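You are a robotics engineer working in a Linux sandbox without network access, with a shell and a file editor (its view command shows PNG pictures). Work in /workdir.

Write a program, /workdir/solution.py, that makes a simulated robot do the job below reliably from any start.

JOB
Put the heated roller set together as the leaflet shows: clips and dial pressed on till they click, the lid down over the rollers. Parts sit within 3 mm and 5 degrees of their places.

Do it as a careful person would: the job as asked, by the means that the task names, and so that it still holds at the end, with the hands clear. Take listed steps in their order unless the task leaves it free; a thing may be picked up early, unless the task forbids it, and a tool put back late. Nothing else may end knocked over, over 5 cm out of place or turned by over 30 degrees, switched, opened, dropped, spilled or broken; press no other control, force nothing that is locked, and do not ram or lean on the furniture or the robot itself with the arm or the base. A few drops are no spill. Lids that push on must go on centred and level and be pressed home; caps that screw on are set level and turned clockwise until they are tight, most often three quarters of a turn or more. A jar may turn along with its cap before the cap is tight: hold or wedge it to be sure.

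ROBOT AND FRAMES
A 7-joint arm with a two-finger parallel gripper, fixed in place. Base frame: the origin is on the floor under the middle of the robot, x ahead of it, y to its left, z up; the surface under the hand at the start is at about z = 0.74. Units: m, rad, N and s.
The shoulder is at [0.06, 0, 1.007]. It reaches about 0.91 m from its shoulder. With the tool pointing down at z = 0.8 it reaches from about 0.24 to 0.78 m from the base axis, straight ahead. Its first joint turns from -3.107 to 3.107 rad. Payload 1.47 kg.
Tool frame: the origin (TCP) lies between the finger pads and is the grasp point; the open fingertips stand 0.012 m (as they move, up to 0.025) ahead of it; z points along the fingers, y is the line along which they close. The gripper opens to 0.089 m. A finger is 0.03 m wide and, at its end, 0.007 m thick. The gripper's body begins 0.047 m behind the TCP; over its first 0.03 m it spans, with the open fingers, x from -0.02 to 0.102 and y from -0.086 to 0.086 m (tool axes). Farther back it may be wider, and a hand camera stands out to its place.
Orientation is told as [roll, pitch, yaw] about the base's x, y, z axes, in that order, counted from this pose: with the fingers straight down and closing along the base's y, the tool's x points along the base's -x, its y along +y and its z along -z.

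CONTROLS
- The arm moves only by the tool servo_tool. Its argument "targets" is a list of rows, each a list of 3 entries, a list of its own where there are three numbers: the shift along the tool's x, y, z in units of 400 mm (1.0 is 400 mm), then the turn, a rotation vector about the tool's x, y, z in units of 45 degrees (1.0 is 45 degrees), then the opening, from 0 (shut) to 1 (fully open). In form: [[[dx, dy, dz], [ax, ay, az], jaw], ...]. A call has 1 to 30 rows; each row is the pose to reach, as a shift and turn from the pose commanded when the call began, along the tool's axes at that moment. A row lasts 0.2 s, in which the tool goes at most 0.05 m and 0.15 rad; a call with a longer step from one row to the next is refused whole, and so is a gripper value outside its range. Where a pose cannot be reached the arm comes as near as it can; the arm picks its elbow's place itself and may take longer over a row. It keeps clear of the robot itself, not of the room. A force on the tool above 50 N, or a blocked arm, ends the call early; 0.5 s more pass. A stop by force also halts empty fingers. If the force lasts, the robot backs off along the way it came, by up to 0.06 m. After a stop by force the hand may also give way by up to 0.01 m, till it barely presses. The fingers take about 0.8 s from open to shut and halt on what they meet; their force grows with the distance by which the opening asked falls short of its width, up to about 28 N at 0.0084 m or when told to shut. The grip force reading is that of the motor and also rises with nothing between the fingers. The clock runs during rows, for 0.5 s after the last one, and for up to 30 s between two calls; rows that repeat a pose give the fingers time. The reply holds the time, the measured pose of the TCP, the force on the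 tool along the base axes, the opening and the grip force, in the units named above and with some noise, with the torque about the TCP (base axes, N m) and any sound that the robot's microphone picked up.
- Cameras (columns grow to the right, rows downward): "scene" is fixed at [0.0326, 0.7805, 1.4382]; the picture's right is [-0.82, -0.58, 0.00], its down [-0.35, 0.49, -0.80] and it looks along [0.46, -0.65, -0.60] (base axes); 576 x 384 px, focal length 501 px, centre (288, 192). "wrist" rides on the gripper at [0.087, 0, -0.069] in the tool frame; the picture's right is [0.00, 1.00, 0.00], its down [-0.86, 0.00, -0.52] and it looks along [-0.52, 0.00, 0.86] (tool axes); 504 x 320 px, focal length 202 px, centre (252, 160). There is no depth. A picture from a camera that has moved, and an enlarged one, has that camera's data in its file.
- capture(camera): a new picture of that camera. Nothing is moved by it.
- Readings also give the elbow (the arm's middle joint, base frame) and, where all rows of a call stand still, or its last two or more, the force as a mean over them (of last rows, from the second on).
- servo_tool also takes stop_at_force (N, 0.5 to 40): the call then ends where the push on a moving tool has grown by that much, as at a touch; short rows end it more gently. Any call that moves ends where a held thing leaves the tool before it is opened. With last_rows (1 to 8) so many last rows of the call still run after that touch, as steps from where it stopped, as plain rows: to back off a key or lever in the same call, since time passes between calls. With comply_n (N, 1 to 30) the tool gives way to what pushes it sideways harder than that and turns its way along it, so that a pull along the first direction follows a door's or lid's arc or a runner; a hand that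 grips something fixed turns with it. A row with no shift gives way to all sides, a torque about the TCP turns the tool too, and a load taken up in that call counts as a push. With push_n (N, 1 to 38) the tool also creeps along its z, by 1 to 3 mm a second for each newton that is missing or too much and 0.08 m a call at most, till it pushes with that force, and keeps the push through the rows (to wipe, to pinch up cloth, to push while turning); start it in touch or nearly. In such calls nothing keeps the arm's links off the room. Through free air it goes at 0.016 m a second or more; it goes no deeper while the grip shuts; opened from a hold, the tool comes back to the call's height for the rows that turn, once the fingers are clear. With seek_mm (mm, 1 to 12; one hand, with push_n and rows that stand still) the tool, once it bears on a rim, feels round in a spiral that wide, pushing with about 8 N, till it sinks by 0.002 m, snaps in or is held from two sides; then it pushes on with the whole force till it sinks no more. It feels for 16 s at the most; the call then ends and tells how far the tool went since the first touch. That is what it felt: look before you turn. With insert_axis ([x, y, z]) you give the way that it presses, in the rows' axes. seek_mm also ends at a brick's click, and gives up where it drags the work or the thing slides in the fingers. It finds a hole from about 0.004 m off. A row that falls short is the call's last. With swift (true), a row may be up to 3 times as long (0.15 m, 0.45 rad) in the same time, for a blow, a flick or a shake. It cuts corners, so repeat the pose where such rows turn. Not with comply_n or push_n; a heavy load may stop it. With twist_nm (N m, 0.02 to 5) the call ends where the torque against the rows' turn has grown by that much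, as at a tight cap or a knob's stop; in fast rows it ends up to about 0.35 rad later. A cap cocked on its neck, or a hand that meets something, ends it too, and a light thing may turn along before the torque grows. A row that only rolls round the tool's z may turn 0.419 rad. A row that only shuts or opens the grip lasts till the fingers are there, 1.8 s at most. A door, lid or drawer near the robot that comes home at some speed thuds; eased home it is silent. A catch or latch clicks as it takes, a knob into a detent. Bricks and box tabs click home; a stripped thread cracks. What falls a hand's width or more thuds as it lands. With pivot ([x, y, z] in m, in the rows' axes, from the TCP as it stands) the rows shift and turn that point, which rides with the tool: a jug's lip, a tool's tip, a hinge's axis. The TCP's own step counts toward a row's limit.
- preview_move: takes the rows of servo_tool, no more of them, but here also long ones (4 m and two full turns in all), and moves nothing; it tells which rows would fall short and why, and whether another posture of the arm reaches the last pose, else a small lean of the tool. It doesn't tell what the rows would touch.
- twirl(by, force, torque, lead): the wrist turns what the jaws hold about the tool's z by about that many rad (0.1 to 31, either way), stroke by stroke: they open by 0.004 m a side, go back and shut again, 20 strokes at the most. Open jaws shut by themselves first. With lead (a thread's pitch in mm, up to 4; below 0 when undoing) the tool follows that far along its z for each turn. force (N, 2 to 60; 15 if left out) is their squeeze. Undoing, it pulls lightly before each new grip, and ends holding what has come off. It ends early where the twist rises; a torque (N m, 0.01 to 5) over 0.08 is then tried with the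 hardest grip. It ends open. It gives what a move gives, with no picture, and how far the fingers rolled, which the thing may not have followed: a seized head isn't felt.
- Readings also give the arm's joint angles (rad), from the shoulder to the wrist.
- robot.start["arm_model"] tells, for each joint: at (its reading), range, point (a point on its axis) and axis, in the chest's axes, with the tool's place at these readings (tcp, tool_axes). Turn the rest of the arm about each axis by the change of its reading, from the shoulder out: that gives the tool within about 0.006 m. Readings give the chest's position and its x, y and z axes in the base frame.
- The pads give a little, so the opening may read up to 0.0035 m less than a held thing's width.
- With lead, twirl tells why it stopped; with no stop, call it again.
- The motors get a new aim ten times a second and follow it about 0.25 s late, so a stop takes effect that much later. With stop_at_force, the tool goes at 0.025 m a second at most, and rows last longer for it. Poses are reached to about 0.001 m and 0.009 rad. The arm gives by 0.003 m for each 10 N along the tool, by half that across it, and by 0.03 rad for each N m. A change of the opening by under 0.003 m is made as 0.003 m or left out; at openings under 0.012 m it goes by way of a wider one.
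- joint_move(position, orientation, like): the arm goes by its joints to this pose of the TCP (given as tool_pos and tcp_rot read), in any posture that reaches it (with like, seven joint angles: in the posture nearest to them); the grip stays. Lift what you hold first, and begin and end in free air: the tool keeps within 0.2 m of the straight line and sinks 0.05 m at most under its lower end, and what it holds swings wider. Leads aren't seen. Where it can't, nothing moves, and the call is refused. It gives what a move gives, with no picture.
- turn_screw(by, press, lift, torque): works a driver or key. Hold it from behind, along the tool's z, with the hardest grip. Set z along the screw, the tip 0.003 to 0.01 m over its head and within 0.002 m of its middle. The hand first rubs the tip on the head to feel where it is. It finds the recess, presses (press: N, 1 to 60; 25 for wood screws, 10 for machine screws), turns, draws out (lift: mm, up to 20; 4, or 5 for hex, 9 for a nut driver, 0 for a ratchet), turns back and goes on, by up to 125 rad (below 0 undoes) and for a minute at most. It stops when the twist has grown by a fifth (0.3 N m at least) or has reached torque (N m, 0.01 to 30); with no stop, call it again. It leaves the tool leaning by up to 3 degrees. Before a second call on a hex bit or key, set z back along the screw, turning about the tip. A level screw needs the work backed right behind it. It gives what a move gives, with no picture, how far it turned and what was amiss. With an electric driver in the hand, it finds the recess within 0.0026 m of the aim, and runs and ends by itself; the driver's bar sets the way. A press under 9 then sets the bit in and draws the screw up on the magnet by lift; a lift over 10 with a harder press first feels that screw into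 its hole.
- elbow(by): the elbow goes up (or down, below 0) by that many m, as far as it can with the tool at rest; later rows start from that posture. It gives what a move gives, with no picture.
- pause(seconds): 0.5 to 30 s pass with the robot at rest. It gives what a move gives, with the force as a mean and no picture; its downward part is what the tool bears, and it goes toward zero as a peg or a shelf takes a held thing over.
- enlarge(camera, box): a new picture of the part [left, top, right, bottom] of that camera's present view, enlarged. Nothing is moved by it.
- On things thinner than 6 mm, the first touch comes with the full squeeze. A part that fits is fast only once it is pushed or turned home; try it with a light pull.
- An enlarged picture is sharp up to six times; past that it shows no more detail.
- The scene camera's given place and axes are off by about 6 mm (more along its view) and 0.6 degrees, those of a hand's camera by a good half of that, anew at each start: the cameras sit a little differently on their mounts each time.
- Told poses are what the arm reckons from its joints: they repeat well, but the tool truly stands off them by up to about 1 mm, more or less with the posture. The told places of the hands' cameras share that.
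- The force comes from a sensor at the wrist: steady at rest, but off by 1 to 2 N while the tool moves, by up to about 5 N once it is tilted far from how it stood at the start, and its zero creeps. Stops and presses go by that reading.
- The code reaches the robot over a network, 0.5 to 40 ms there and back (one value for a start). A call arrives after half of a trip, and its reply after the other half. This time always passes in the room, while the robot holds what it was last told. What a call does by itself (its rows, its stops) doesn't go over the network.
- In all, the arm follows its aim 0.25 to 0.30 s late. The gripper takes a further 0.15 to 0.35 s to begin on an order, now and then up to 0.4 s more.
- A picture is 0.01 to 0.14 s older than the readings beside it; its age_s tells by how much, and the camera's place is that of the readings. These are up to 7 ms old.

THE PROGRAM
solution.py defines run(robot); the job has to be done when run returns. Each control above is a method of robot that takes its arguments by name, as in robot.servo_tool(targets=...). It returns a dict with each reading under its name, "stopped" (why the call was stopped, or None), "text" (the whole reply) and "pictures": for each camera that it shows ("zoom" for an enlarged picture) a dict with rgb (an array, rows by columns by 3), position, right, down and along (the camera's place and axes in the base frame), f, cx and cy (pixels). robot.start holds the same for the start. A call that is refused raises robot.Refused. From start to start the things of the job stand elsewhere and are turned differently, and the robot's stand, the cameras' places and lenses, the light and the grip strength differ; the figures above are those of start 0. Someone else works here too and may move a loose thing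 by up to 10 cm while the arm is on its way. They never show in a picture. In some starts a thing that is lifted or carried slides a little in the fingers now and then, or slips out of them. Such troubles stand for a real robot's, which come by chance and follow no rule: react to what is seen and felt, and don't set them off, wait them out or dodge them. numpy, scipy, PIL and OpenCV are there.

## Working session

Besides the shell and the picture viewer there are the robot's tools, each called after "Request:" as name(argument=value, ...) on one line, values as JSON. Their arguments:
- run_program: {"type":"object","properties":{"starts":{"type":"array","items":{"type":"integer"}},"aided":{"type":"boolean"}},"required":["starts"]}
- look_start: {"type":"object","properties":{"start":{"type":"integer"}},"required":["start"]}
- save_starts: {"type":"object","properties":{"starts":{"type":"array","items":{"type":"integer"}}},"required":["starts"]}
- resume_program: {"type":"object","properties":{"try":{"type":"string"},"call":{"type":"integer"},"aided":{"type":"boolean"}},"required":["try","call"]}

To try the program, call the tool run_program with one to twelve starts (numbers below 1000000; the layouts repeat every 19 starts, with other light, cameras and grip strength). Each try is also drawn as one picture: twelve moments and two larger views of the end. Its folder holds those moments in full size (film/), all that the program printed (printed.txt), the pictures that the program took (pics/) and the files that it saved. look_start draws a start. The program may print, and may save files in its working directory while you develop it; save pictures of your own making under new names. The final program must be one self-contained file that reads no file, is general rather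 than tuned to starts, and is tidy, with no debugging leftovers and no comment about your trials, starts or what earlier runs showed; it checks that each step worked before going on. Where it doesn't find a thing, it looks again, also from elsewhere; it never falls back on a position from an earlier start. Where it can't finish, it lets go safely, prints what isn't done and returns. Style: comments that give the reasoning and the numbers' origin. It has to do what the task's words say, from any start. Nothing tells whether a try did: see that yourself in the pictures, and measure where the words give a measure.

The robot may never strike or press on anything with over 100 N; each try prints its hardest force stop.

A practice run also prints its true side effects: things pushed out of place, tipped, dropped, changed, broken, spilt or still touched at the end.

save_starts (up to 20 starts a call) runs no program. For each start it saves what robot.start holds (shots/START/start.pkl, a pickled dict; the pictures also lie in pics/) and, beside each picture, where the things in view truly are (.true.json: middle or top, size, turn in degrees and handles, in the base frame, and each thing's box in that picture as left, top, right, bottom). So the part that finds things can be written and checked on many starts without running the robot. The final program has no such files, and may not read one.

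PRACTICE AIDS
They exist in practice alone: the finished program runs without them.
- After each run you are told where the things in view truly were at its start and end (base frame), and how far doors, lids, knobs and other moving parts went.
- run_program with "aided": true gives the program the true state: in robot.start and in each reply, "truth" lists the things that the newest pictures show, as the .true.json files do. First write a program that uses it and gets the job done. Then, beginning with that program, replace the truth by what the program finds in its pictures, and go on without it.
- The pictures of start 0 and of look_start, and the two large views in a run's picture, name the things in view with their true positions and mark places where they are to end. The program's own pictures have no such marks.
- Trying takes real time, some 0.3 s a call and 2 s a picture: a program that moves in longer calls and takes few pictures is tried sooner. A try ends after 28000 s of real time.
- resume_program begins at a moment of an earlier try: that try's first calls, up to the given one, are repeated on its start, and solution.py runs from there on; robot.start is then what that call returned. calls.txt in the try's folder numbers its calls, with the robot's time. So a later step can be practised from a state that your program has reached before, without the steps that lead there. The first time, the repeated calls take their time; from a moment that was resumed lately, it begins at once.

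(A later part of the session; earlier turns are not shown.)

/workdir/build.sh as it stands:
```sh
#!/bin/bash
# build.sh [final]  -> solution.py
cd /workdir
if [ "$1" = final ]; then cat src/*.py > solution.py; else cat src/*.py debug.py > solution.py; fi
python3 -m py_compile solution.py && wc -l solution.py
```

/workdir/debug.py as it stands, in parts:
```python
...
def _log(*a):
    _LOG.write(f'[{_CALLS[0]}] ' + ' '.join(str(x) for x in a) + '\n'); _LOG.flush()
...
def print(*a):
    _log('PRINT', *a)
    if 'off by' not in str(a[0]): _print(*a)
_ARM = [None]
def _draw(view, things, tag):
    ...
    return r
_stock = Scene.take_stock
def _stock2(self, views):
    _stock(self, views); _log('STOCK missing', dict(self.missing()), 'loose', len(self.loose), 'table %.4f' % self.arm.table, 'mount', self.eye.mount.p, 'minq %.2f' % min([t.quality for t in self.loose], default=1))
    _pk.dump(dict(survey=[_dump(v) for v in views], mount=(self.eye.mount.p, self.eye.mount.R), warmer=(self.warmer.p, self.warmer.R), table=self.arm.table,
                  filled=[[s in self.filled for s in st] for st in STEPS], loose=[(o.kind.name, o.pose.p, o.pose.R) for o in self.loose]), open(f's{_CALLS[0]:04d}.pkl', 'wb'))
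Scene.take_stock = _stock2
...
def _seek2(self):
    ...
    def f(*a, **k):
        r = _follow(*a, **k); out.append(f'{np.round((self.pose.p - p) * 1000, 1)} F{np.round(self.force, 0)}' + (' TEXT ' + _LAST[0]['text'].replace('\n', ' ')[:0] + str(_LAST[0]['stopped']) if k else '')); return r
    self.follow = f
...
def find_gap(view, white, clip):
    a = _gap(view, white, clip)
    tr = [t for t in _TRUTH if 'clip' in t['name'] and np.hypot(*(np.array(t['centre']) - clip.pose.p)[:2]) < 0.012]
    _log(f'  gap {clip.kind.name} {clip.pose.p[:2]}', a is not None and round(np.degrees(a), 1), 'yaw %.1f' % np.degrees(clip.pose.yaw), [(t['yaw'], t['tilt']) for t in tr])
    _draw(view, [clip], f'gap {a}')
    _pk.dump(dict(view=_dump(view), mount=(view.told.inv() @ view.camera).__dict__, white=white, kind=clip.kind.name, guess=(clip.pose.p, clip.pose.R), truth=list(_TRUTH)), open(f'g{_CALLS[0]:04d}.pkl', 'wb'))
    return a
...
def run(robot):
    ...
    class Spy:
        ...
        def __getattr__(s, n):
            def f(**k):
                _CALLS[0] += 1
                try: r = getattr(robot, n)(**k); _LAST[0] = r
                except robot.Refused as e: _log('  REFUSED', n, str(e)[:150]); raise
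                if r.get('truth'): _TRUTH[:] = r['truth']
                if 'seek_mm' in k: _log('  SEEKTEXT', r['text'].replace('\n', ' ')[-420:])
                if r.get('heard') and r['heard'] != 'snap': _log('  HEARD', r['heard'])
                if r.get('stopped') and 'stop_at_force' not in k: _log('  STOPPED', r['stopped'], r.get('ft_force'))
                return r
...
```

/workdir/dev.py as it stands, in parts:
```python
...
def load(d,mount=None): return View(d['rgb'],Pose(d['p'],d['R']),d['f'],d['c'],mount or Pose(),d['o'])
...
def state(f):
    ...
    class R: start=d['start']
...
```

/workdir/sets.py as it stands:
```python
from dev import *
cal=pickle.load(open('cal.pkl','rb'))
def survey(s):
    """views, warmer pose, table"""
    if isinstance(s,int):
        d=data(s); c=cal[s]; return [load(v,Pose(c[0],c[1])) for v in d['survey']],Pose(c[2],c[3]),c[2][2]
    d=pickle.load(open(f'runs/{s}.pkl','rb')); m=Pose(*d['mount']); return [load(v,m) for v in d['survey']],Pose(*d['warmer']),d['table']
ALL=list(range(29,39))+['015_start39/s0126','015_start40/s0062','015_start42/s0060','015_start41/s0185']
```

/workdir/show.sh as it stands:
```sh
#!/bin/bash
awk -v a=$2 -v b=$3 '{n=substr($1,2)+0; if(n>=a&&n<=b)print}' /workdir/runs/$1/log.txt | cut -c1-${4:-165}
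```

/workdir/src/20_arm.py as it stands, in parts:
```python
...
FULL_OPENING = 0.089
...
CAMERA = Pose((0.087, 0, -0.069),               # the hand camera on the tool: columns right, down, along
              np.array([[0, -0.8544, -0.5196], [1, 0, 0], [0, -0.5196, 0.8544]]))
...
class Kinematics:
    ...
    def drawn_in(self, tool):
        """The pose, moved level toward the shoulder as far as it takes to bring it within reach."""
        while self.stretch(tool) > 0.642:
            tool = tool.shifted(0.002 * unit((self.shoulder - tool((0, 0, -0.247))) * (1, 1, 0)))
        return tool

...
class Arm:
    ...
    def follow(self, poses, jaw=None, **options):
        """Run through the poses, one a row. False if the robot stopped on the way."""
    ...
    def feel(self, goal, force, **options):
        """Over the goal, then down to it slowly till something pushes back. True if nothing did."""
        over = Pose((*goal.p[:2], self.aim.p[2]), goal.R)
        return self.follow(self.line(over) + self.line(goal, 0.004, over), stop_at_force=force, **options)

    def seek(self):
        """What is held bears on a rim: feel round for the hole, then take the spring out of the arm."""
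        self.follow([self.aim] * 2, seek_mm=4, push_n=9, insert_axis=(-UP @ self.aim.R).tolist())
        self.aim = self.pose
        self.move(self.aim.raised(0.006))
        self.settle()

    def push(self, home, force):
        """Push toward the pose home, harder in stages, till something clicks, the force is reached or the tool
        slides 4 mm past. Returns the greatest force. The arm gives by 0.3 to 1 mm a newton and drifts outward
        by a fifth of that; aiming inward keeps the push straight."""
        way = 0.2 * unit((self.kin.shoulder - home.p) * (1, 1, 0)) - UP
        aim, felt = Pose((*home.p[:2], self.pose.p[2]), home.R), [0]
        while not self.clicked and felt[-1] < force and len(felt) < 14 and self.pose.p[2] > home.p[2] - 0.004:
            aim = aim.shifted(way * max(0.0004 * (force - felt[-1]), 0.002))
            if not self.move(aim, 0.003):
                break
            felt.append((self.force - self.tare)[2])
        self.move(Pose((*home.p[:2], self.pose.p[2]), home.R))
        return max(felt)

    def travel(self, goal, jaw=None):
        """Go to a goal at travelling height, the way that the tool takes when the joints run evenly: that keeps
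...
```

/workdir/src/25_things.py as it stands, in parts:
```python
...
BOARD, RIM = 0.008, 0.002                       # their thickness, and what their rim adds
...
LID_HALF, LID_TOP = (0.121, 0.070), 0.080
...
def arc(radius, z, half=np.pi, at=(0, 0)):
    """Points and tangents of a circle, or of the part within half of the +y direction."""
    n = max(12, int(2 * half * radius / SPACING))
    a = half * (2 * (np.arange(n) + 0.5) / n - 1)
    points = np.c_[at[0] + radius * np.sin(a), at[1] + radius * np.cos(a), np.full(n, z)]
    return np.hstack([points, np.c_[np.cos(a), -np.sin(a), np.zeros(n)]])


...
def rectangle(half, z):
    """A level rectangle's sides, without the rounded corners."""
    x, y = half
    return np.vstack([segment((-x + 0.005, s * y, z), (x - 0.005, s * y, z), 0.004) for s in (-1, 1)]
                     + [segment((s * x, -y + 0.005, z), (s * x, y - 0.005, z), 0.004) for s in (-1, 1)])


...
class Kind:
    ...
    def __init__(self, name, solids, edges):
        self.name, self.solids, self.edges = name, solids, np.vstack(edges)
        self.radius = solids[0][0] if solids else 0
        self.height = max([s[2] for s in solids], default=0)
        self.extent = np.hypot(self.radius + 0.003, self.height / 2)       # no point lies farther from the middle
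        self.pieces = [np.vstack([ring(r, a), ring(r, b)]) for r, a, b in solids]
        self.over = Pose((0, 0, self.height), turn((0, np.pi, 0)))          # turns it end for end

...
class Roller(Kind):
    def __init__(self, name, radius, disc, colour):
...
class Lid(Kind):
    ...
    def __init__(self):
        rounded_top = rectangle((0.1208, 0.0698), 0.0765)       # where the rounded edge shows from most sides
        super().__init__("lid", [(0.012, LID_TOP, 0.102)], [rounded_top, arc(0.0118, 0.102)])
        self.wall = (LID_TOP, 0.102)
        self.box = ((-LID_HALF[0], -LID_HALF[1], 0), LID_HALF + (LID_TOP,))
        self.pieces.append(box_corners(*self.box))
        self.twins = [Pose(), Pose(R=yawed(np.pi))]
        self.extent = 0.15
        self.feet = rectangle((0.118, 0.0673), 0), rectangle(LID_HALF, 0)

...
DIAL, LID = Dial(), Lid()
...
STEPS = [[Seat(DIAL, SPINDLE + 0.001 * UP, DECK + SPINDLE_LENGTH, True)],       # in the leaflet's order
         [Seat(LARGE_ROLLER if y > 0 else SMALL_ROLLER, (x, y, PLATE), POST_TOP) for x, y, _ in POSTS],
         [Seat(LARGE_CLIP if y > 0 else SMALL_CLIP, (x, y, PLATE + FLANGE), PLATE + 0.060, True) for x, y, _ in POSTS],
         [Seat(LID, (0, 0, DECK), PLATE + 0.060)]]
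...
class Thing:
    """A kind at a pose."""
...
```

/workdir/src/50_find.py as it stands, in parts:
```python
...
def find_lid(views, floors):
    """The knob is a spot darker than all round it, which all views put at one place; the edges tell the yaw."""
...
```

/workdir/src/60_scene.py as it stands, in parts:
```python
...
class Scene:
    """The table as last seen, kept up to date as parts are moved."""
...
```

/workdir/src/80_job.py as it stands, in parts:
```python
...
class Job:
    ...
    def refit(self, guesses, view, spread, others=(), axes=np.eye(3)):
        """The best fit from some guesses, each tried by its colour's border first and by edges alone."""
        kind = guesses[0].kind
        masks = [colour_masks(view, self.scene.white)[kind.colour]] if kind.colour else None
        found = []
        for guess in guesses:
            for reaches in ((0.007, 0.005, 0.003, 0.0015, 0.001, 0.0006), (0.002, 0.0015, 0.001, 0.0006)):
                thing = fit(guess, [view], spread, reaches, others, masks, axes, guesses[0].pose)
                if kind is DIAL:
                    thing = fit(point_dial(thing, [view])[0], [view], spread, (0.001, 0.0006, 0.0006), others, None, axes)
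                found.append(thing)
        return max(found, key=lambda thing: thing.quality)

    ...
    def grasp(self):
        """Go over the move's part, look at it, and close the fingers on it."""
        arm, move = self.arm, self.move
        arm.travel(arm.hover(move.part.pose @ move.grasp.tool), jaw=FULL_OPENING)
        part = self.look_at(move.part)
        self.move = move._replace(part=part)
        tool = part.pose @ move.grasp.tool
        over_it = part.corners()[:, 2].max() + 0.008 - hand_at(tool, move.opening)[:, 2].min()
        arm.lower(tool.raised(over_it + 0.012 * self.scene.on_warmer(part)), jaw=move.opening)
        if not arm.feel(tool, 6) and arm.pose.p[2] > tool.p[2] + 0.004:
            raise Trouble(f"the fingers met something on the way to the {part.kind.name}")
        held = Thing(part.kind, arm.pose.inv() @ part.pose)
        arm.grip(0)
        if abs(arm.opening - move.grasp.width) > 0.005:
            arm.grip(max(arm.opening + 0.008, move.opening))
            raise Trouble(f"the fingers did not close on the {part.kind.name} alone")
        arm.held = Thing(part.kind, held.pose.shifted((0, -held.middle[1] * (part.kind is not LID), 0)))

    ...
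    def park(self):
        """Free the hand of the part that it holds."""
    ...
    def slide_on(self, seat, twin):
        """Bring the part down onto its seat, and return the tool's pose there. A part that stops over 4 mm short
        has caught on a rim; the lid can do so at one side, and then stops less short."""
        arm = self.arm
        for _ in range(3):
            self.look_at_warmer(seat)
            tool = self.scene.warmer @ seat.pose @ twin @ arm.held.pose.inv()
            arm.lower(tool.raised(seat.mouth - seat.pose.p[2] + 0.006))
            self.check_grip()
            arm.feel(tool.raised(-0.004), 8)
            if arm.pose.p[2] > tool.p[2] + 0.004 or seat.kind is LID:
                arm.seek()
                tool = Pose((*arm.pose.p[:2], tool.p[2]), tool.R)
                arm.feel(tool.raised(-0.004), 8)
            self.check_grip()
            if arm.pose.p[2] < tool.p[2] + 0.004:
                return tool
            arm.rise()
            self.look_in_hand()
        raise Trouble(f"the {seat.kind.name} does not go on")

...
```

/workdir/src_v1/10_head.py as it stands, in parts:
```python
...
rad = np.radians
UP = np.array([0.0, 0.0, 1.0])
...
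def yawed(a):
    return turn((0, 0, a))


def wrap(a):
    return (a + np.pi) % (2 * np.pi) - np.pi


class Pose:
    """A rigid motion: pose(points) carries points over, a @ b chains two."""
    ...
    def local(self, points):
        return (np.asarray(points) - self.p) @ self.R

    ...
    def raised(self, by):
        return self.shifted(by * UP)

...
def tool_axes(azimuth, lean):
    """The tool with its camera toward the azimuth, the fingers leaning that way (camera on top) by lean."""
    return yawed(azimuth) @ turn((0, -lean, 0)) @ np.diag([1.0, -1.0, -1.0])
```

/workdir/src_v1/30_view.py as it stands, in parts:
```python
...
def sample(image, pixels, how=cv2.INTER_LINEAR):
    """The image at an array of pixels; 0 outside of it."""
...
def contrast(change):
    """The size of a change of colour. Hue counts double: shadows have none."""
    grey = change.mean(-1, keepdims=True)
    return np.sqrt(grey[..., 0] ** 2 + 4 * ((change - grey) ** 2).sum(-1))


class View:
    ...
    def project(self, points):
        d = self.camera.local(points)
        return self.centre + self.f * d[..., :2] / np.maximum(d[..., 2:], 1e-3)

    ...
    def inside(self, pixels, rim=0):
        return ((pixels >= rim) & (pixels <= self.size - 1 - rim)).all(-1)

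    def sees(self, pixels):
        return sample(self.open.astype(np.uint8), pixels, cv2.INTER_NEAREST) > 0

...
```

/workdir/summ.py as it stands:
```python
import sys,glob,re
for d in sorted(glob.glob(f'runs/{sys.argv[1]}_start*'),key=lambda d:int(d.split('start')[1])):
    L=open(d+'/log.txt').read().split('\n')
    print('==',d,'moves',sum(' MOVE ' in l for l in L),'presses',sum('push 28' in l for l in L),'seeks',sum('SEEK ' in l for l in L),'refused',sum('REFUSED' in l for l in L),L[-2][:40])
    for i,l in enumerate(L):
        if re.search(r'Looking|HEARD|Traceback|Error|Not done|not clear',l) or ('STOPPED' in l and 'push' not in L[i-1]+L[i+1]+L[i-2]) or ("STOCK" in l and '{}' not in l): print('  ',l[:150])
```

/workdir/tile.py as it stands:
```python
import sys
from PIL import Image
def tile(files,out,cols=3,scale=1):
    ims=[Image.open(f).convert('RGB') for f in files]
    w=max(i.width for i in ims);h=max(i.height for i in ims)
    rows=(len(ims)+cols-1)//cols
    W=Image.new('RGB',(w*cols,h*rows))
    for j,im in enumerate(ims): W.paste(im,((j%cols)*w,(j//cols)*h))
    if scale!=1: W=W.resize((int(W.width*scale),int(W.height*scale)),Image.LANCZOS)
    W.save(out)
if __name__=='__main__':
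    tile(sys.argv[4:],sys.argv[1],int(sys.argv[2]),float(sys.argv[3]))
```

Request:
resume_program(try="015_start41", call=60)

```text
start 41: the program ran to its end; ended at 177 s after 85 calls; force stops 0; side effects: none; picture: runs/019_start41/film.png
truly, at the start (base frame, m): roller warmer middle [0.71, 0.041, 0.786], turned 83.0 degrees; large roller middle [0.565, 0.44, 0.778], turned -90.0 degrees; large roller middle [0.433, 0.182, 0.77], turned 72.0 degrees; large roller middle [0.635, 0.345, 0.778], turned -90.0 degrees; small roller middle [0.416, 0.355, 0.77], turned 39.0 degrees; small roller middle [0.548, 0.278, 0.778], turned -49.0 degrees; small roller middle [0.632, 0.42, 0.778], turned -90.0 degrees; small roller middle [0.633, 0.273, 0.778], turned -90.0 degrees; warmer lid middle [0.75, 0.345, 0.799], turned -90.0 degrees; large roller clip middle [0.514, -0.356, 0.757], turned -31.0 degrees; large roller clip middle [0.601, -0.266, 0.765], turned -139.0 degrees; large roller clip middle [0.729, -0.191, 0.765], turned 64.0 degrees; small roller clip middle [0.521, -0.266, 0.753], turned 2.0 degrees; small roller clip middle [0.662, -0.347, 0.761], turned 147.0 degrees; small roller clip middle [0.716, -0.362, 0.761], turned 40.0 degrees; small roller clip middle [0.672, -0.142, 0.761], turned 74.0 degrees
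truly, at the end (base frame, m): roller warmer middle [0.71, 0.041, 0.786], turned 83.0 degrees; large roller middle [0.565, 0.44, 0.778], turned -90.0 degrees; large roller middle [0.655, 0.048, 0.816], turned 50.0 degrees; large roller middle [0.635, 0.345, 0.778], turned -90.0 degrees; small roller middle [0.416, 0.355, 0.77], turned 39.0 degrees; small roller middle [0.548, 0.278, 0.778], turned -49.0 degrees; small roller middle [0.632, 0.42, 0.778], turned -90.0 degrees; small roller middle [0.71, -0.047, 0.816], turned -129.0 degrees; warmer lid middle [0.75, 0.345, 0.799], turned -90.0 degrees; large roller clip middle [0.514, -0.356, 0.757], turned -31.0 degrees; large roller clip middle [0.601, -0.266, 0.765], turned -139.0 degrees; large roller clip middle [0.729, -0.191, 0.765], turned 64.0 degrees; small roller clip middle [0.521, -0.266, 0.753], turned 2.0 degrees; small roller clip middle [0.662, -0.347, 0.761], turned 147.0 degrees; small roller clip middle [0.672, -0.142, 0.761], turned 74.0 degrees; heat dial middle [0.792, 0.116, 0.788], turned 83.0 degrees
Not done; not in place: 2 x large roller, 4 x small roller, 3 x large clip, 4 x small clip, 1 x lid
```

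```bash
cd /workdir && ./show.sh 019_start41 0 200 480 | head -50
```

```text
[0] MOVE dial [ 0.7275 -0.2847  0.7569] st1 cost 0.4 m0.004 L20 tw45 w0.026 -> seat [0.7917 0.1152 0.7802] up1 L20 tw-46 0s
[4]   look dial q0.95 [ 0.  -0.4  0.6]mm [ 0.3 -0.1  0.2]deg [ 0.7276 -0.2851  0.7575]
[7]   feel 6 free=True off [-0.1 -0.5  0.3] F [0.7 0.5 1. ] o0.0394 click=False
[13]   hand dial q0.98 [-0.1 -0.7 -0.2]mm [-0.3  0.7  0.8]deg [0.7907 0.1143 0.8759]
[15]   warmer q0.90 [ 0.2 -0.1 -1.2]mm [-0.   0.   0.1]deg [0.6877 0.043  0.74  ] 82.6
[18]   feel 8 free=False off [-0.3 -0.1 12.6] F [-0.6  0.6  0.4] o0.0255 click=False
[19]   SEEKTEXT  1.004, -0.375, 1.117, 0.042, 0.827, 0.925] elbow: [0.3148, 0.1003, 1.1231] joints allow a turn about the tool's z of: [2.443, -4.363] the tool went since the first touch: [-0.0011, 0.0013, -0.0078] chest position: [0.0001, -0.0, 1.007] chest axes: [[1.0, 0.0, 0.0001], [0.0, 1.0, 0.0], [-0.0001, 0.0, 1.0]] stopped in row 2: it sank and bears again, or is held from two sides; the commanded pose is now the measured one
[19]   STOPPED stopped in row 2: it sank and bears again, or is held from two sides; the commanded pose is now the measured one [-0.2, 0.4, 2.1]
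[21]   SEEK [-0.7  1.2 -7.8] F[-0.  0.  2.] TEXT stopped in row 2: it sank and bears again, or is held from two sides; the commanded pose is now the measured one | [-0.8  1.3 -3. ] F[-0.  0.  0.] [-0.6  1.4 -3. ]
[22]   feel 8 free=True off [0.1 0.2 4.8] F [-3.9 -0.4  5.4] o0.0255 click=False
[26]   push 22 0.6/9 0.1/14 -0.7/16 -0.7/-3 g27.7 click=True
[28] MOVE large roller [0.4327 0.1814 0.7704] st1 cost 0.0 m0.004 L0 tw4 w0.036 -> seat [0.6552 0.0455 0.786 ] up1 L0 tw3 0s
[32]   look large roller q0.90 [ 0.2 -0.2 -0.7]mm [-0.3  0.1  0. ]deg [0.433  0.1812 0.7697]
[36]   feel 6 free=True off [ 0.7 -0.6  0. ] F [-0.2 -0.1  0.4] o0.0500 click=True
[42]   hand large roller q0.95 [ 0.  -0.5 -0.2]mm [ 0.2 -0.1  0. ]deg [0.6552 0.0448 0.8922]
[44]   warmer q0.94 [-1.3  1.7  0. ]mm [-0. -0. -0.]deg [0.6877 0.0429 0.74  ] 82.6
[47]   feel 8 free=False off [-1.   1.  46.4] F [-0.5  1.   0.5] o0.0357 click=False
[48]   SEEKTEXT 0.091, 0.532, -0.009, 1.676, -0.002, 0.915, -0.049] elbow: [0.253, 0.0169, 1.2332] joints allow a turn about the tool's z of: [3.665, -3.491] the tool went since the first touch: [-0.0014, 0.0011, -0.0424] chest position: [0.0001, -0.0, 1.007] chest axes: [[1.0, 0.0, 0.0], [0.0, 1.0, 0.0], [0.0, 0.0, 1.0]] stopped in row 2: it sank and bears again, or is held from two sides; the commanded pose is now the measured one
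[48]   STOPPED stopped in row 2: it sank and bears again, or is held from two sides; the commanded pose is now the measured one [-0.2, 0.2, 0.6]
[50]   SEEK [ -0.7   1.2 -42.7] F[-0.  0.  1.] TEXT stopped in row 2: it sank and bears again, or is held from two sides; the commanded pose is now the measured one | [ -0.8   0.9 -36.7] F[ 0. -0. -0.] [ -0.9   0.9 -37.1]
[51]   feel 8 free=True off [ 1.  -0.2  3.9] F [-2.2 -0.3  4.7] o0.0357 click=False
[55]   look large roller q0.90 [-1.   1.7 -0.6]mm [ 0.   0.2 -0. ]deg [0.6542 0.0472 0.8155]
[55] MOVE small roller [0.6326 0.2726 0.7782] st1 cost 0.0 m0.004 L0 tw5 w0.026 -> seat [ 0.7114 -0.0495  0.786 ] up1 L0 tw-3 0s
[60]   look small roller q0.90 [ 0.2 -0.5 -0.9]mm [-0.2  0.1  0. ]deg [0.6328 0.272  0.7773]
[63]   feel 6 free=True off [0.6 0.4 0.1] F [-0.2  0.1  0.3] o0.0401 click=False
[68]   hand small roller q0.96 [-0.1 -0.3  0.5]mm [ 0.5 -0.1  0.1]deg [ 0.7113 -0.0502  0.8923]
[70]   warmer q0.98 [-1.   2.1  0.4]mm [ 0.  0. -0.]deg [0.6879 0.0432 0.7404] 82.6
[73]   feel 8 free=False off [-0.8  1.2 20.7] F [-2.6  2.1  0.8] o0.0258 click=False
[74]   SEEKTEXT -0.063, 0.723, -0.009, 1.363, -0.007, 1.03, 0.068] elbow: [0.2929, -0.015, 1.192] joints allow a turn about the tool's z of: [3.316, -3.491] the tool went since the first touch: [-0.0015, -0.0003, -0.0095] chest position: [0.0001, -0.0, 1.007] chest axes: [[1.0, 0.0, 0.0], [0.0, 1.0, 0.0], [0.0, 0.0, 1.0]] stopped in row 2: it sank and bears again, or is held from two sides; the commanded pose is now the measured one
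[74]   STOPPED stopped in row 2: it sank and bears again, or is held from two sides; the commanded pose is now the measured one [-0.9, 0.3, 1.1]
[76]   SEEK [ -1.5  -0.1 -17.4] F[-1.  0.  1.] TEXT stopped in row 2: it sank and bears again, or is held from two sides; the commanded pose is now the measured one | [ -1.3   0.3 -11.2] F[-0.  0. -0.] [ -1.2   0.4 -11.4]
[77]   feel 8 free=True off [ 0.5 -0.3  3.6] F [-1.2  0.7  5.4] o0.0258 click=False
[81]   look small roller q0.90 [-2.1  1.3 -0.7]mm [ 0.   0.1 -0.1]deg [ 0.7095 -0.048   0.8157]
[85]   look dial q1.00 [-1.6  1.5 -0.4]mm [-0.1 -0.1  0. ]deg [0.7916 0.1151 0.7881]
[85] TROUBLE end
[85] PRINT Not done; not in place: 2 x large roller, 4 x small roller, 3 x large clip, 4 x small clip, 1 x lid
[85] real 158 cpu 2
```

```bash
cd /workdir && python3 - <<'E'
s=open('src/20_arm.py').read()
a=s.index('    def seek(self):'); b=s.index('    def push(self, home, force):')
s=s[:a]+'''    def seek(self):
        """What is held bears on a rim: feel round for the hole and sink into it."""
        self.follow([self.aim] * 2, seek_mm=4, push_n=9, insert_axis=(-UP @ self.aim.R).tolist())

'''+s[b:]
open('src/20_arm.py','w').write(s)
s=open('src/80_job.py').read()
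s=s.replace('''                tool = Pose((*arm.pose.p[:2], tool.p[2]), tool.R)
                arm.feel(tool.raised(-0.004), 8)
''','''                tool = Pose((*arm.pose.p[:2], tool.p[2]), tool.R)
''')
open('src/80_job.py','w').write(s)
s=open('debug.py').read()
s=s.replace("""                if 'seek_mm' in k: _log('  SEEKTEXT', r['text'].replace('\\n', ' ')[-420:])
""","").replace("""and 'stop_at_force' not in k:""","""and 'stop_at_force' not in k and 'seek_mm' not in k:""").replace("str(_LAST[0]['stopped'])","str(_LAST[0]['stopped'])[18:70]")
s=s.replace("'yaw %.1f' % np.degrees(clip.pose.yaw)","'yaw %.1f' % np.degrees(clip.pose.yaw + (a or 0))")
open('debug.py','w').write(s)
E
./build.sh; ls runs/015_start42/m07*; echo /workdir/runs/015_start42/m0746.pkl > resume.txt; grep MOVE runs/015_start42/log.txt | tail -5 | cut -c1-150
```

```text
1953 solution.py
runs/015_start42/m0728.pkl
runs/015_start42/m0745.pkl
[707]   JOINT_MOVE
[728] MOVE small clip! [ 0.6925 -0.1054  0.8111] st-1 cost 2.9 m0.004 L50 tw11 w0.032 -> table [0.492  0.074  0.7567] up0 L40 tw-99 13s
[745] MOVE small clip! [0.492  0.096  0.7567] st0 cost 1.1 m0.004 L35 tw77 w0.032 -> seat [ 0.6925 -0.1054  0.7891] up1 L55 tw11 0s
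[992] MOVE lid [0.7991 0.2939 0.8006] st1 cost 0.5 m0.004 L30 tw-7 w0.024 -> seat [ 0.7247 -0.0192  0.7786] up1 L30 tw18 0s
[1013] MOVE lid [ 0.7255 -0.0195  0.8321] st1 cost 0.0 m0.004 L8 tw3 w0.024 -> seat [ 0.7246 -0.0186  0.7774] up1 L10 tw3 0s
```

```bash
cd /workdir && echo /workdir/runs/015_start42/m0745.pkl > resume.txt
```

```text
(no output)
```

Request:
resume_program(try="015_start42", call=745, aided=true)

```text
start 42: the program ran to its end; ended at 1307 s after 100 calls; force stops 0; side effects: none; picture: runs/020_start42/film.png
truly, at the start (base frame, m): roller warmer middle [0.703, -0.018, 0.786], turned -89.0 degrees; large roller middle [0.615, 0.39, 0.778], turned -90.0 degrees; large roller middle [0.489, 0.229, 0.77], turned -12.0 degrees; large roller middle [0.685, 0.295, 0.778], turned -90.0 degrees; small roller middle [0.61, 0.325, 0.778], turned -90.0 degrees; small roller middle [0.657, 0.211, 0.778], turned 49.0 degrees; small roller middle [0.682, 0.37, 0.778], turned -90.0 degrees; small roller middle [0.855, 0.097, 0.77], turned -31.0 degrees; warmer lid middle [0.8, 0.295, 0.799], turned -90.0 degrees; large roller clip middle [0.451, -0.298, 0.757], turned 173.0 degrees; large roller clip middle [0.559, -0.338, 0.757], turned -132.0 degrees; large roller clip middle [0.713, -0.298, 0.77], turned -60.0 degrees; small roller clip middle [0.562, -0.253, 0.753], turned 151.0 degrees; small roller clip middle [0.644, -0.203, 0.77], turned -110.0 degrees; small roller clip middle [0.684, -0.39, 0.761], turned -167.0 degrees; small roller clip middle [0.727, -0.243, 0.761], turned 4.0 degrees
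truly, at the end (base frame, m): roller warmer middle [0.703, -0.018, 0.786], turned -89.0 degrees; large roller middle [0.757, 0.061, 0.816], turned -119.0 degrees; large roller middle [0.759, -0.017, 0.816], turned -31.0 degrees; large roller middle [0.76, -0.095, 0.816], turned -123.0 degrees; small roller middle [0.693, -0.105, 0.816], turned -122.0 degrees; small roller middle [0.69, 0.011, 0.816], turned 24.0 degrees; small roller middle [0.689, 0.068, 0.816], turned -104.0 degrees; small roller middle [0.692, -0.047, 0.816], turned -10.0 degrees; warmer lid middle [0.724, -0.016, 0.829], turned -89.0 degrees; large roller clip middle [0.761, 0.061, 0.812], turned -89.0 degrees; large roller clip middle [0.762, -0.017, 0.812], turned -89.0 degrees; large roller clip middle [0.764, -0.095, 0.812], turned -90.0 degrees; small roller clip middle [0.695, -0.047, 0.812], turned -88.0 degrees; small roller clip middle [0.693, 0.011, 0.812], turned -90.0 degrees; small roller clip middle [0.692, 0.068, 0.812], turned -89.0 degrees; small roller clip middle [0.696, -0.105, 0.812], turned -88.0 degrees
Done.
```

```bash
cd /workdir && ./show.sh 020_start42 0 400 150 | grep -v "feel 6" | head -90
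```

```text
[0] MOVE small clip! [0.492  0.096  0.7567] st0 cost 1.1 m0.004 L35 tw77 w0.032 -> seat [ 0.6925 -0.1054  0.7891] up1 L55 tw11 0s
[5]   look small clip q0.93 [0.4 3.4 2. ]mm [1.3 0.2 0.1]deg [0.4924 0.0994 0.7587]
[13]   hand small clip q0.99 [ 1.2 -1.2  0.7]mm [ 0.2  0.7 -0.8]deg [ 0.6933 -0.1063  0.8879]
[15]   warmer q0.72 [ 0.1 -0.3  0.5]mm [ 0.   0.  -0.1]deg [ 0.7246 -0.0179  0.7396] -88.8
[18]   feel 8 free=False off [ 0.4 -0.2  7.5] F [ 0.3 -0.5  1.9] o0.0316 click=False
[21]   push 22 2.8/11 1.9/16 2.4/2 g22.8 click=True
[27]   look dial q0.95 [0.  0.5 0.1]mm [-0.   0.1 -0.1]deg [ 0.6324 -0.1045  0.7877]
[31]   gap large clip [0.7569 0.0608] -0.2 yaw -89.0 [(-89.0, 0)]
[34]   gap large clip [ 0.7586 -0.0172] 0.8 yaw -88.0 [(-89.0, 0)]
[37]   gap large clip [ 0.7602 -0.0952] -0.2 yaw -89.0 [(-90.0, 0)]
[40]   gap small clip [0.6887 0.0683] 1.5 yaw -87.3 [(-89.0, 0)]
[43]   gap small clip [0.69   0.0103] -1.5 yaw -90.3 [(-90.0, 0)]
[47]   gap small clip [ 0.6912 -0.0476] 0.5 yaw -88.3 [(-88.0, 0)]
[51]   gap small clip [ 0.6925 -0.1056] 0.5 yaw -88.3 [(-88.0, 0)]
[51] MOVE lid [0.7992 0.2942 0.8007] st1 cost 0.6 m0.004 L29 tw-7 w0.024 -> seat [ 0.7246 -0.0179  0.7776] up1 L30 tw18 0s
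[54]   look lid q0.85 [ 0.1 -0.5  0. ]mm [ 0.3 -0.4 -0.1]deg [0.7993 0.2937 0.8007]
[63]   hand lid q0.83 [ 0.5 -0.3 -0.1]mm [-0.2 -0.1 -0. ]deg [ 0.7254 -0.0172  0.9162]
[65]   warmer q0.70 [-0.3 -0.3 -0.6]mm [-0. -0. -0.]deg [ 0.7242 -0.0182  0.739 ] -88.8
[68]   feel 8 free=False off [-0.4  0.6  6.5] F [-0.4  0.1 -1. ] o0.0236 click=False
[69]   SEEK [-1.9  0.1  0. ] F[ 2. -0. -0.] TEXT it sank and bears again, or is held from two sides;  [-1.9  0.1  0. ]
[73]   look lid q0.82 [-0.9 -0.3  3.5]mm [-0.2 -0.3 -0.1]deg [ 0.7233 -0.0185  0.8315]
[73] MOVE lid [ 0.7233 -0.0185  0.8315] st1 cost 0.1 m0.004 L10 tw3 w0.024 -> seat [ 0.7242 -0.0182  0.777 ] up1 L10 tw3 0s
[78]   look lid q0.74 [ 0.  -0.   0.3]mm [-0.1  0.3 -0.1]deg [ 0.7233 -0.0186  0.8318]
[87]   hand lid q0.74 [ 0.6  0.  -5.8]mm [-0.6 -0.   0. ]deg [ 0.7248 -0.0177  0.9432]
[89]   warmer q0.67 [ 0.3 -0.1  0.6]mm [ 0. -0.  0.]deg [ 0.7245 -0.0183  0.7396] -88.8
[92]   feel 8 free=False off [0.7 1.3 7.3] F [ 0.2 -1.3 -0.7] o0.0240 click=False
[93]   SEEK [-1.1  1.8 -1.2] F[ -2. -12.   7.] TEXT  [-1.1  1.8 -1.2]
[98]   look lid q0.78 [-0.6  0.4 -0.3]mm [-1.5  0.1 -0.2]deg [ 0.7239 -0.0179  0.8283]
[100] PRINT Done.
[100] real 205 cpu 3
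```

```bash
cd /workdir && python3 - <<'E'
import pickle
for n in (54,63,73,78,87,98):
    d=pickle.load(open(f'runs/020_start42/r{n:04d}.pkl','rb')); print(n,[(t['centre'],t['yaw'],t['tilt'],t['foot_top_z']) for t in d['truth'] if 'lid' in t['name']])
E
R=runs/020_start42; python3 tile.py pics/a.png 2 1.5 $R/v0063.jpg $R/v0073.jpg $R/v0078.jpg $R/v0098.jpg
```

```text
54 [([0.8, 0.295, 0.799], -90.0, 0, [0.748, 0.85])]
63 [([0.726, -0.018, 0.915], -89.0, 0, [0.863, 0.966])]
73 [([0.724, -0.018, 0.829], -89.0, 0, [0.778, 0.88])]
78 [([0.724, -0.018, 0.829], -89.0, 0, [0.778, 0.88])]
87 [([0.725, -0.018, 0.94], -89.0, 0, [0.889, 0.992])]
98 [([0.724, -0.016, 0.829], -89.0, 0, [0.778, 0.88])]
```

View /workdir/pics/a.png

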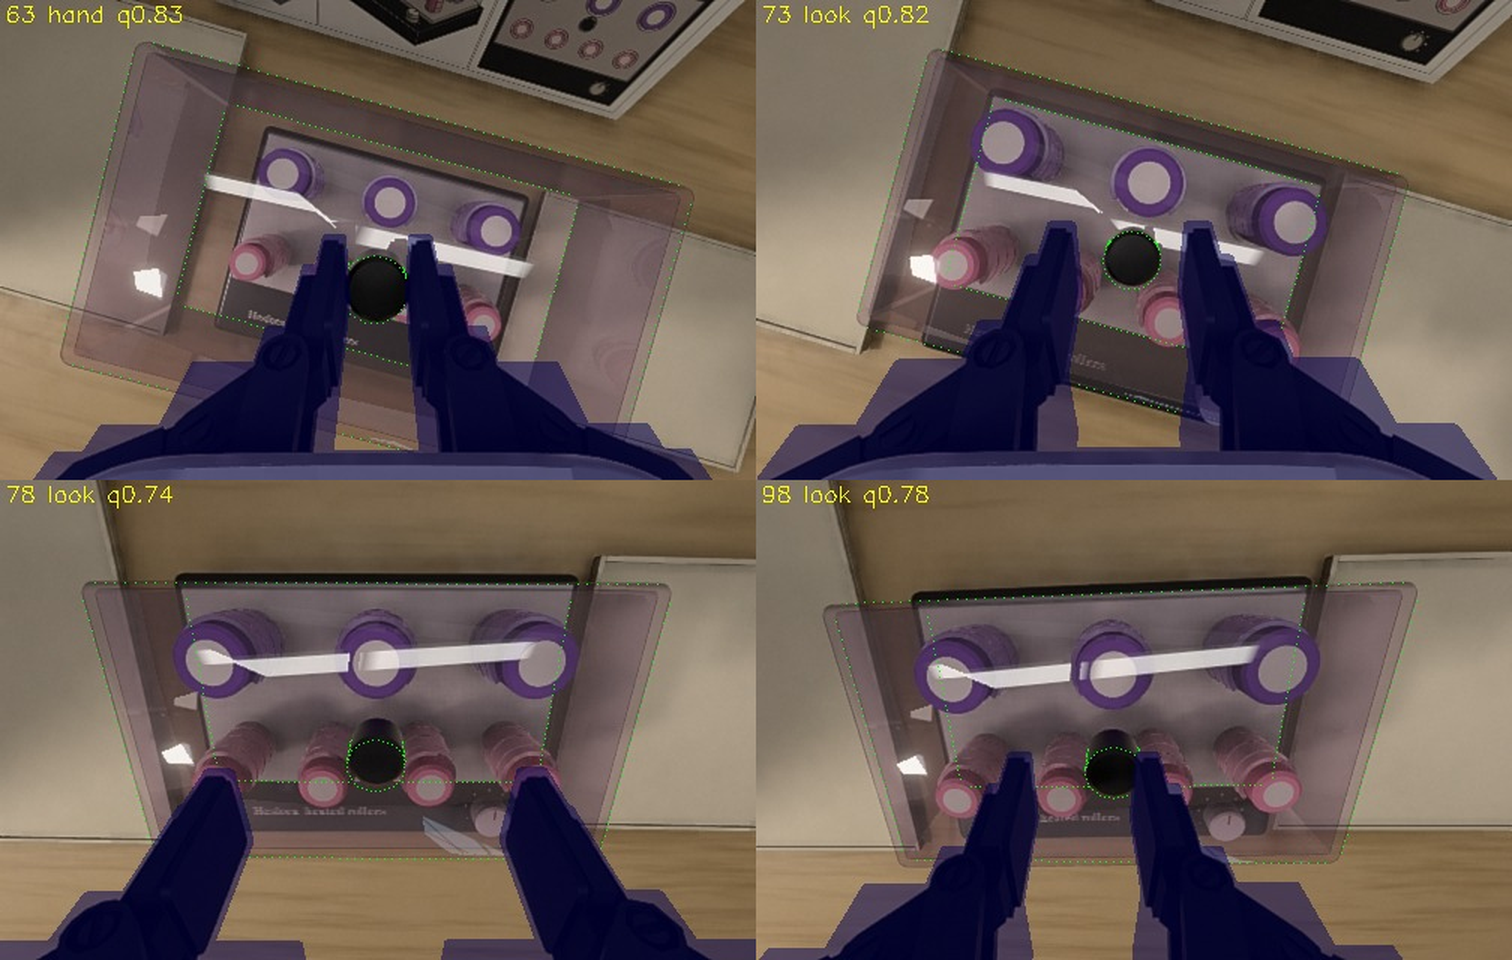

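```bash
cd /workdir && cat > t_x.py <<'E'
from sets import *
items=[]
for n in (54,63,73,78,87,98):
    d=pickle.load(open(f'runs/020_start42/r{n:04d}.pkl','rb')); t=[t for t in d['truth'] if 'lid' in t['name']][0]
    items.append((n,load(d['view'],Pose(*d['mount'])),Pose(np.array(t['centre'])-0.051*UP,yawed(rad(t['yaw'])))))
for s,p in ((30,(0.7,0.395,0.748)),(38,(0.7,0.395,0.748))):
    V=survey(s)[0]
    for k in (1,2): items.append((f'{s}.{k}',V[k],Pose(p,yawed(rad(-90)))))
for n,v,pose in items:
    eye=pose.local(v.camera.p); out=[]
    for axis,sg in itertools.product((0,1),(-1,1)):
        h=LID_HALF; a=np.zeros(3); a[axis]=sg*h[axis]; a[2]=0.080; t=np.zeros(3); t[1-axis]=1; nrm=np.zeros(3); nrm[axis]=sg
        P=a+np.linspace(-.8,.8,40)[:,None]*h[1-axis]*t; offs=np.arange(-0.012,0.006,0.0002)
        px=v.project(pose(P[:,None]+offs[None,:,None]*nrm)); ok=v.sees(px).all(1)&v.inside(px,2).all(1)
        if ok.sum()<8: continue
        prof=sample(v.smooth,px[ok]); st=np.median(contrast(prof[:,6:]-prof[:,:-6]),0); o=offs[3:-3]
        pk=[(round(o[i]*1000,1),int(st[i])) for i in range(2,len(st)-2) if st[i]==st[max(0,i-4):i+5].max() and st[i]>4]
        out.append(f'   {"xy"[axis]}{sg:+d} ang {np.degrees(np.arctan2((a-eye)@nrm,eye[2]-.08)):.0f} {[(float(a),b) for a,b in pk]}')
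    print(n,'eye',eye); print('\n'.join(out))
E
timeout 300 python3 t_x.py
```

```text
54 eye [-0.0073  0.0299  0.2519]
   x-1 ang 33 [(-7.2, 8), (-2.4, 9)]
   x+1 ang 37 [(-5.2, 9), (0.0, 12)]
   y-1 ang 30 [(-8.0, 16), (-5.6, 8), (-0.6, 13)]
   y+1 ang 13 [(-8.4, 4), (-5.8, 10), (-1.2, 21)]
63 eye [-0.0072  0.0277  0.2197]
   x-1 ang 39 [(-7.0, 13), (-3.0, 9), (-1.6, 18)]
   x+1 ang 43 [(-6.8, 19), (-1.4, 23)]
   y+1 ang 17 [(-4.8, 9), (-1.2, 27)]
73 eye [-0.006   0.0243  0.2515]
   x-1 ang 34 [(-9.2, 21), (-6.4, 12), (-1.6, 21)]
   x+1 ang 37 [(-5.2, 13), (-0.2, 20)]
   y-1 ang 29 [(-4.6, 13), (1.2, 55)]
   y+1 ang 15 [(-4.8, 8), (-1.2, 26)]
78 eye [0.0017 0.0683 0.2336]
   x-1 ang 39 [(-7.0, 17), (-1.6, 20)]
   x+1 ang 38 [(-5.2, 17), (0.0, 23)]
   y-1 ang 42 [(-7.4, 9), (-6.2, 12), (-0.2, 13)]
   y+1 ang 1 [(-3.8, 21), (-0.8, 52), (2.8, 52)]
87 eye [0.001 0.07  0.205]
   x-1 ang 44 [(-7.0, 14), (-3.0, 9), (-1.4, 21)]
   x+1 ang 44 [(-5.4, 15), (0.2, 18)]
   y+1 ang -0 [(-3.6, 12), (-2.4, 12), (-0.2, 28), (1.6, 27)]
98 eye [-0.0048  0.0697  0.2263]
   x-1 ang 38 [(-7.0, 15), (-1.8, 19)]
   x+1 ang 41 [(-5.6, 18), (0.0, 24)]
   y-1 ang 44 [(-6.4, 12), (-0.8, 15)]
   y+1 ang 0 [(-3.2, 26), (-0.2, 47), (3.2, 48)]
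30.1 eye [ 0.0771 -0.02    0.382 ]
   x-1 ang 33 [(-5.2, 6), (-0.2, 11)]
   x+1 ang 8 [(-6.2, 5), (-4.2, 22), (-1.0, 33), (1.4, 26)]
   y-1 ang 9 [(-2.0, 11), (0.6, 21)]
   y+1 ang 17 [(-11.0, 8), (-4.8, 11), (-1.2, 25)]
30.2 eye [ 0.3969 -0.0207  0.3825]
   x+1 ang -42 [(-1.8, 19), (0.8, 16)]
   y-1 ang 9 [(-3.4, 11), (-0.4, 25)]
   y+1 ang 17 [(-10.0, 7), (-3.8, 12), (-0.2, 26)]
38.1 eye [ 0.0744 -0.0194  0.3861]
   x-1 ang 33 [(-6.8, 7), (-1.8, 13)]
   x+1 ang 9 [(-5.8, 5), (-3.8, 11), (-0.8, 36), (1.6, 41)]
   y-1 ang 9 [(-3.6, 8), (-0.4, 29)]
   y+1 ang 16 [(-10.8, 9), (-5.0, 11), (-1.4, 25)]
38.2 eye [ 0.3934 -0.0198  0.3863]
   x+1 ang -42 [(-2.2, 12), (0.0, 10)]
   y-1 ang 9 [(-4.0, 10), (-0.8, 29)]
   y+1 ang 16 [(-10.0, 8), (-3.6, 12), (-0.6, 25)]
```

```bash
cd /workdir && python3 - <<'E'
s=open('src/25_things.py').read()
s=s.replace('''        rounded_top = rectangle((0.1208, 0.0698), 0.0765)       # where the rounded edge shows from most sides
        super().__init__("lid", [(0.012, LID_TOP, 0.102)], [rounded_top, arc(0.0118, 0.102)])
''','''        outer, inner = rectangle((0.1204, 0.0694), 0.0796), rectangle((0.1175, 0.0665), 0.0766)     # the top's edges
        super().__init__("lid", [(0.012, LID_TOP, 0.102)], [outer, inner, arc(0.0118, 0.102)])
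''')
open('src/25_things.py','w').write(s)
E
cat > t_x.py <<'E'
from sets import *
job=state('runs/015_start42/m0745.pkl')
for n in (54,63,73,78,87,98):
    d=pickle.load(open(f'runs/020_start42/r{n:04d}.pkl','rb')); t=[t for t in d['truth'] if 'lid' in t['name']][0]
    v=load(d['view'],Pose(*d['mount'])); r=job.refit([Thing(LID,Pose(*d['guess']))],v,(0.004, 0.004, 0.002, 0.03, 0.03, 0.15))
    print(n,np.round((r.middle-t['centre'])*1000,1),np.degrees(r.pose.R[:2,2]).round(1),np.degrees(r.pose.yaw).round(1),round(r.quality,2))
for n in (1013,1016,1035):
    d=pickle.load(open(f'runs/015_start42/r{n:04d}.pkl','rb'))
    v=load(d['view'],Pose(*d['mount'])); r=job.refit([Thing(LID,Pose(*d['guess']))],v,(0.004, 0.004, 0.002, 0.03, 0.03, 0.15))
    print(n,r.middle,np.degrees(r.pose.R[:2,2]).round(1),np.degrees(r.pose.yaw).round(1),round(r.quality,2))
for s in ALL:
    views,w,table=survey(s); t=time.time(); l=find_lid(views,[table+BOARD]); print(s,l and (l.pose.p,round(np.degrees(l.pose.yaw),1),round(l.quality,2)),'%.1f'%(time.time()-t))
E
timeout 300 python3 t_x.py
```

```text
54 [-0.6 -1.  -0.3] [0.2 0. ] 90.0 0.85
63 [-0.5 -0.2 -0.6] [-0.3  0. ] 91.3 0.9
73 [-0.4 -0.6 -0. ] [-0.2  0.1] 91.2 0.82
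78 [-0.3 -0.9  0.2] [ 0.2 -0. ] 91.0 0.71
87 [ 0.2 -0.9  6.6] [ 0.2 -0.1] 91.1 0.46
98 [ 0.2 -0.9  0.1] [ 0.2 -0. ] 91.0 0.75
1013 [ 0.7258 -0.0191  0.8294] [1.4 0.6] -88.9 0.66
1016 [ 0.7261 -0.0188  0.8293] [0.1 0.3] -88.9 0.74
1035 [ 0.7249 -0.0196  0.8294] [0.1 0.1] -89.0 0.72
29 (array([0.7504, 0.2947, 0.7473]), np.float64(90.0), np.float64(0.78)) 2.2
30 (array([0.6995, 0.3953, 0.749 ]), np.float64(90.1), np.float64(0.73)) 2.2
31 (array([0.7492, 0.3451, 0.7488]), np.float64(89.9), np.float64(0.73)) 2.2
32 (array([0.7505, 0.3453, 0.7494]), np.float64(89.9), np.float64(0.78)) 2.2
33 (array([0.7477, 0.2421, 0.7496]), np.float64(89.9), np.float64(0.47)) 2.1
34 (array([0.7001, 0.3393, 0.748 ]), np.float64(90.9), np.float64(0.67)) 2.2
35 (array([0.7521, 0.2474, 0.7478]), np.float64(87.3), np.float64(0.76)) 2.2
36 (array([0.6989, 0.1445, 0.7472]), np.float64(89.8), np.float64(0.7)) 2.2
37 (array([0.7501, 0.3443, 0.7486]), np.float64(90.0), np.float64(0.72)) 2.2
38 (array([0.6999, 0.3947, 0.7487]), np.float64(90.0), np.float64(0.71)) 2.3
015_start39/s0126 (array([0.7005, 0.2447, 0.7477]), np.float64(89.9), np.float64(0.75)) 2.4
015_start40/s0062 (array([0.699 , 0.3458, 0.7493]), np.float64(90.0), np.float64(0.83)) 2.2
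015_start42/s0060 (array([0.7994, 0.2938, 0.7481]), np.float64(90.0), np.float64(0.69)) 2.1
015_start41/s0185 (array([0.7494, 0.3444, 0.749 ]), np.float64(90.1), np.float64(0.77)) 2.3
```

```bash
cd /workdir && python3 - <<'E'
s=open('src/80_job.py').read()
s=s.replace('''        found = []
        for guess in guesses:
            for reaches in''','''        if kind is LID:                         # its top has a double edge, which is easily matched one off
            guesses = guesses + [Thing(LID, guesses[0].pose.raised(by)) for by in (-0.005, 0.005)]
        found = []
        for guess in guesses:
            for reaches in''')
s=s.replace('''A part that stops over 4 mm short
        has caught on a rim; the lid can do so at one side, and then stops less short."""''','''A part that stops over 4 mm short
        has caught on a rim."""''')
s=s.replace(" + 0.004 or seat.kind is LID:"," + 0.004:")
open('src/80_job.py','w').write(s)
s=open('debug.py').read()
s=s.replace("""                if r.get('truth'): _TRUTH[:] = r['truth']
""","""                if r.get('truth'): _TRUTH[:] = r['truth']; _SEEN.append((_CALLS[0], r['truth']))
""").replace("_ARM = [None]","_SEEN = []")
s=s.replace("""table=self.arm.table,
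                  filled""","""table=self.arm.table, truth=_recent(),
                  filled""")
s=s.replace("_stock = Scene.take_stock","""def _recent(n=40):
    out = []
    for c, T in _SEEN[::-1]:
        if c > _CALLS[0] - n: out += [t for t in T if not any(o['name'] == t['name'] and np.linalg.norm(np.subtract(o['centre'], t['centre'])) < 0.003 for o in out)]
    return out
def _verdict(T):
    W = [t for t in T if t['name'] == 'roller warmer'][0]; R = yawed(rad(W['yaw'])); W0 = Pose(np.array([*W['centre'][:2], 0.74]) + R @ (0, 0.0225, 0), R); bad = []
    for seat in sum(STEPS, []):
        name = {'dial': 'heat dial', 'lid': 'warmer lid'}.get(seat.kind.name, seat.kind.name.replace('clip', 'roller clip'))
        off = {'large clip': 0.0039, 'small clip': 0.003}.get(seat.kind.name, 0)
        want = (W0 @ seat.pose)((0, off, seat.kind.height / 2)); c = [t for t in T if t['name'] == name]
        t = min(c, key=lambda t: np.linalg.norm(t['centre'] - want), default=None)
        if t is None: bad.append(name + '?'); continue
        d = np.linalg.norm(t['centre'] - want); a = 0 if name.endswith('roller') else np.degrees(wrap(rad(t['yaw'] - W['yaw']) * (1 + (seat.kind is LID))) / (1 + (seat.kind is LID)))
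        if d > 0.0022 or abs(a) > 3.1 or t['tilt'] > 2: bad.append(f'{name} {np.round((t["centre"] - want) * 1000)} {a:.0f}deg tilt{t["tilt"]}')
    return bad
_leave = Job.leave
def _leave2(self):
    _leave(self)
    if _SEEN:
        try:
            R = tool_axes(0, rad(25)); self.arm.travel(self.arm.kin.drawn_in(Pose(self.scene.warmer.p + (-0.03, 0, 0.4) - R @ CAMERA.p, R)), jaw=FULL_OPENING)
            self.arm.robot.capture(camera='wrist'); self.arm.robot.capture(camera='scene'); _log('VERDICT', _verdict(_recent(2)) or 'OK')
        except Exception as e: _log('VERDICT failed', repr(e))
Job.leave = _leave2
_stock = Scene.take_stock""")
open('debug.py','w').write(s)
s=open('summ.py').read()
s=s.replace("Looking|","Looking|VERDICT|")
open('summ.py','w').write(s)
E
./build.sh
```

```text
1980 solution.py
```

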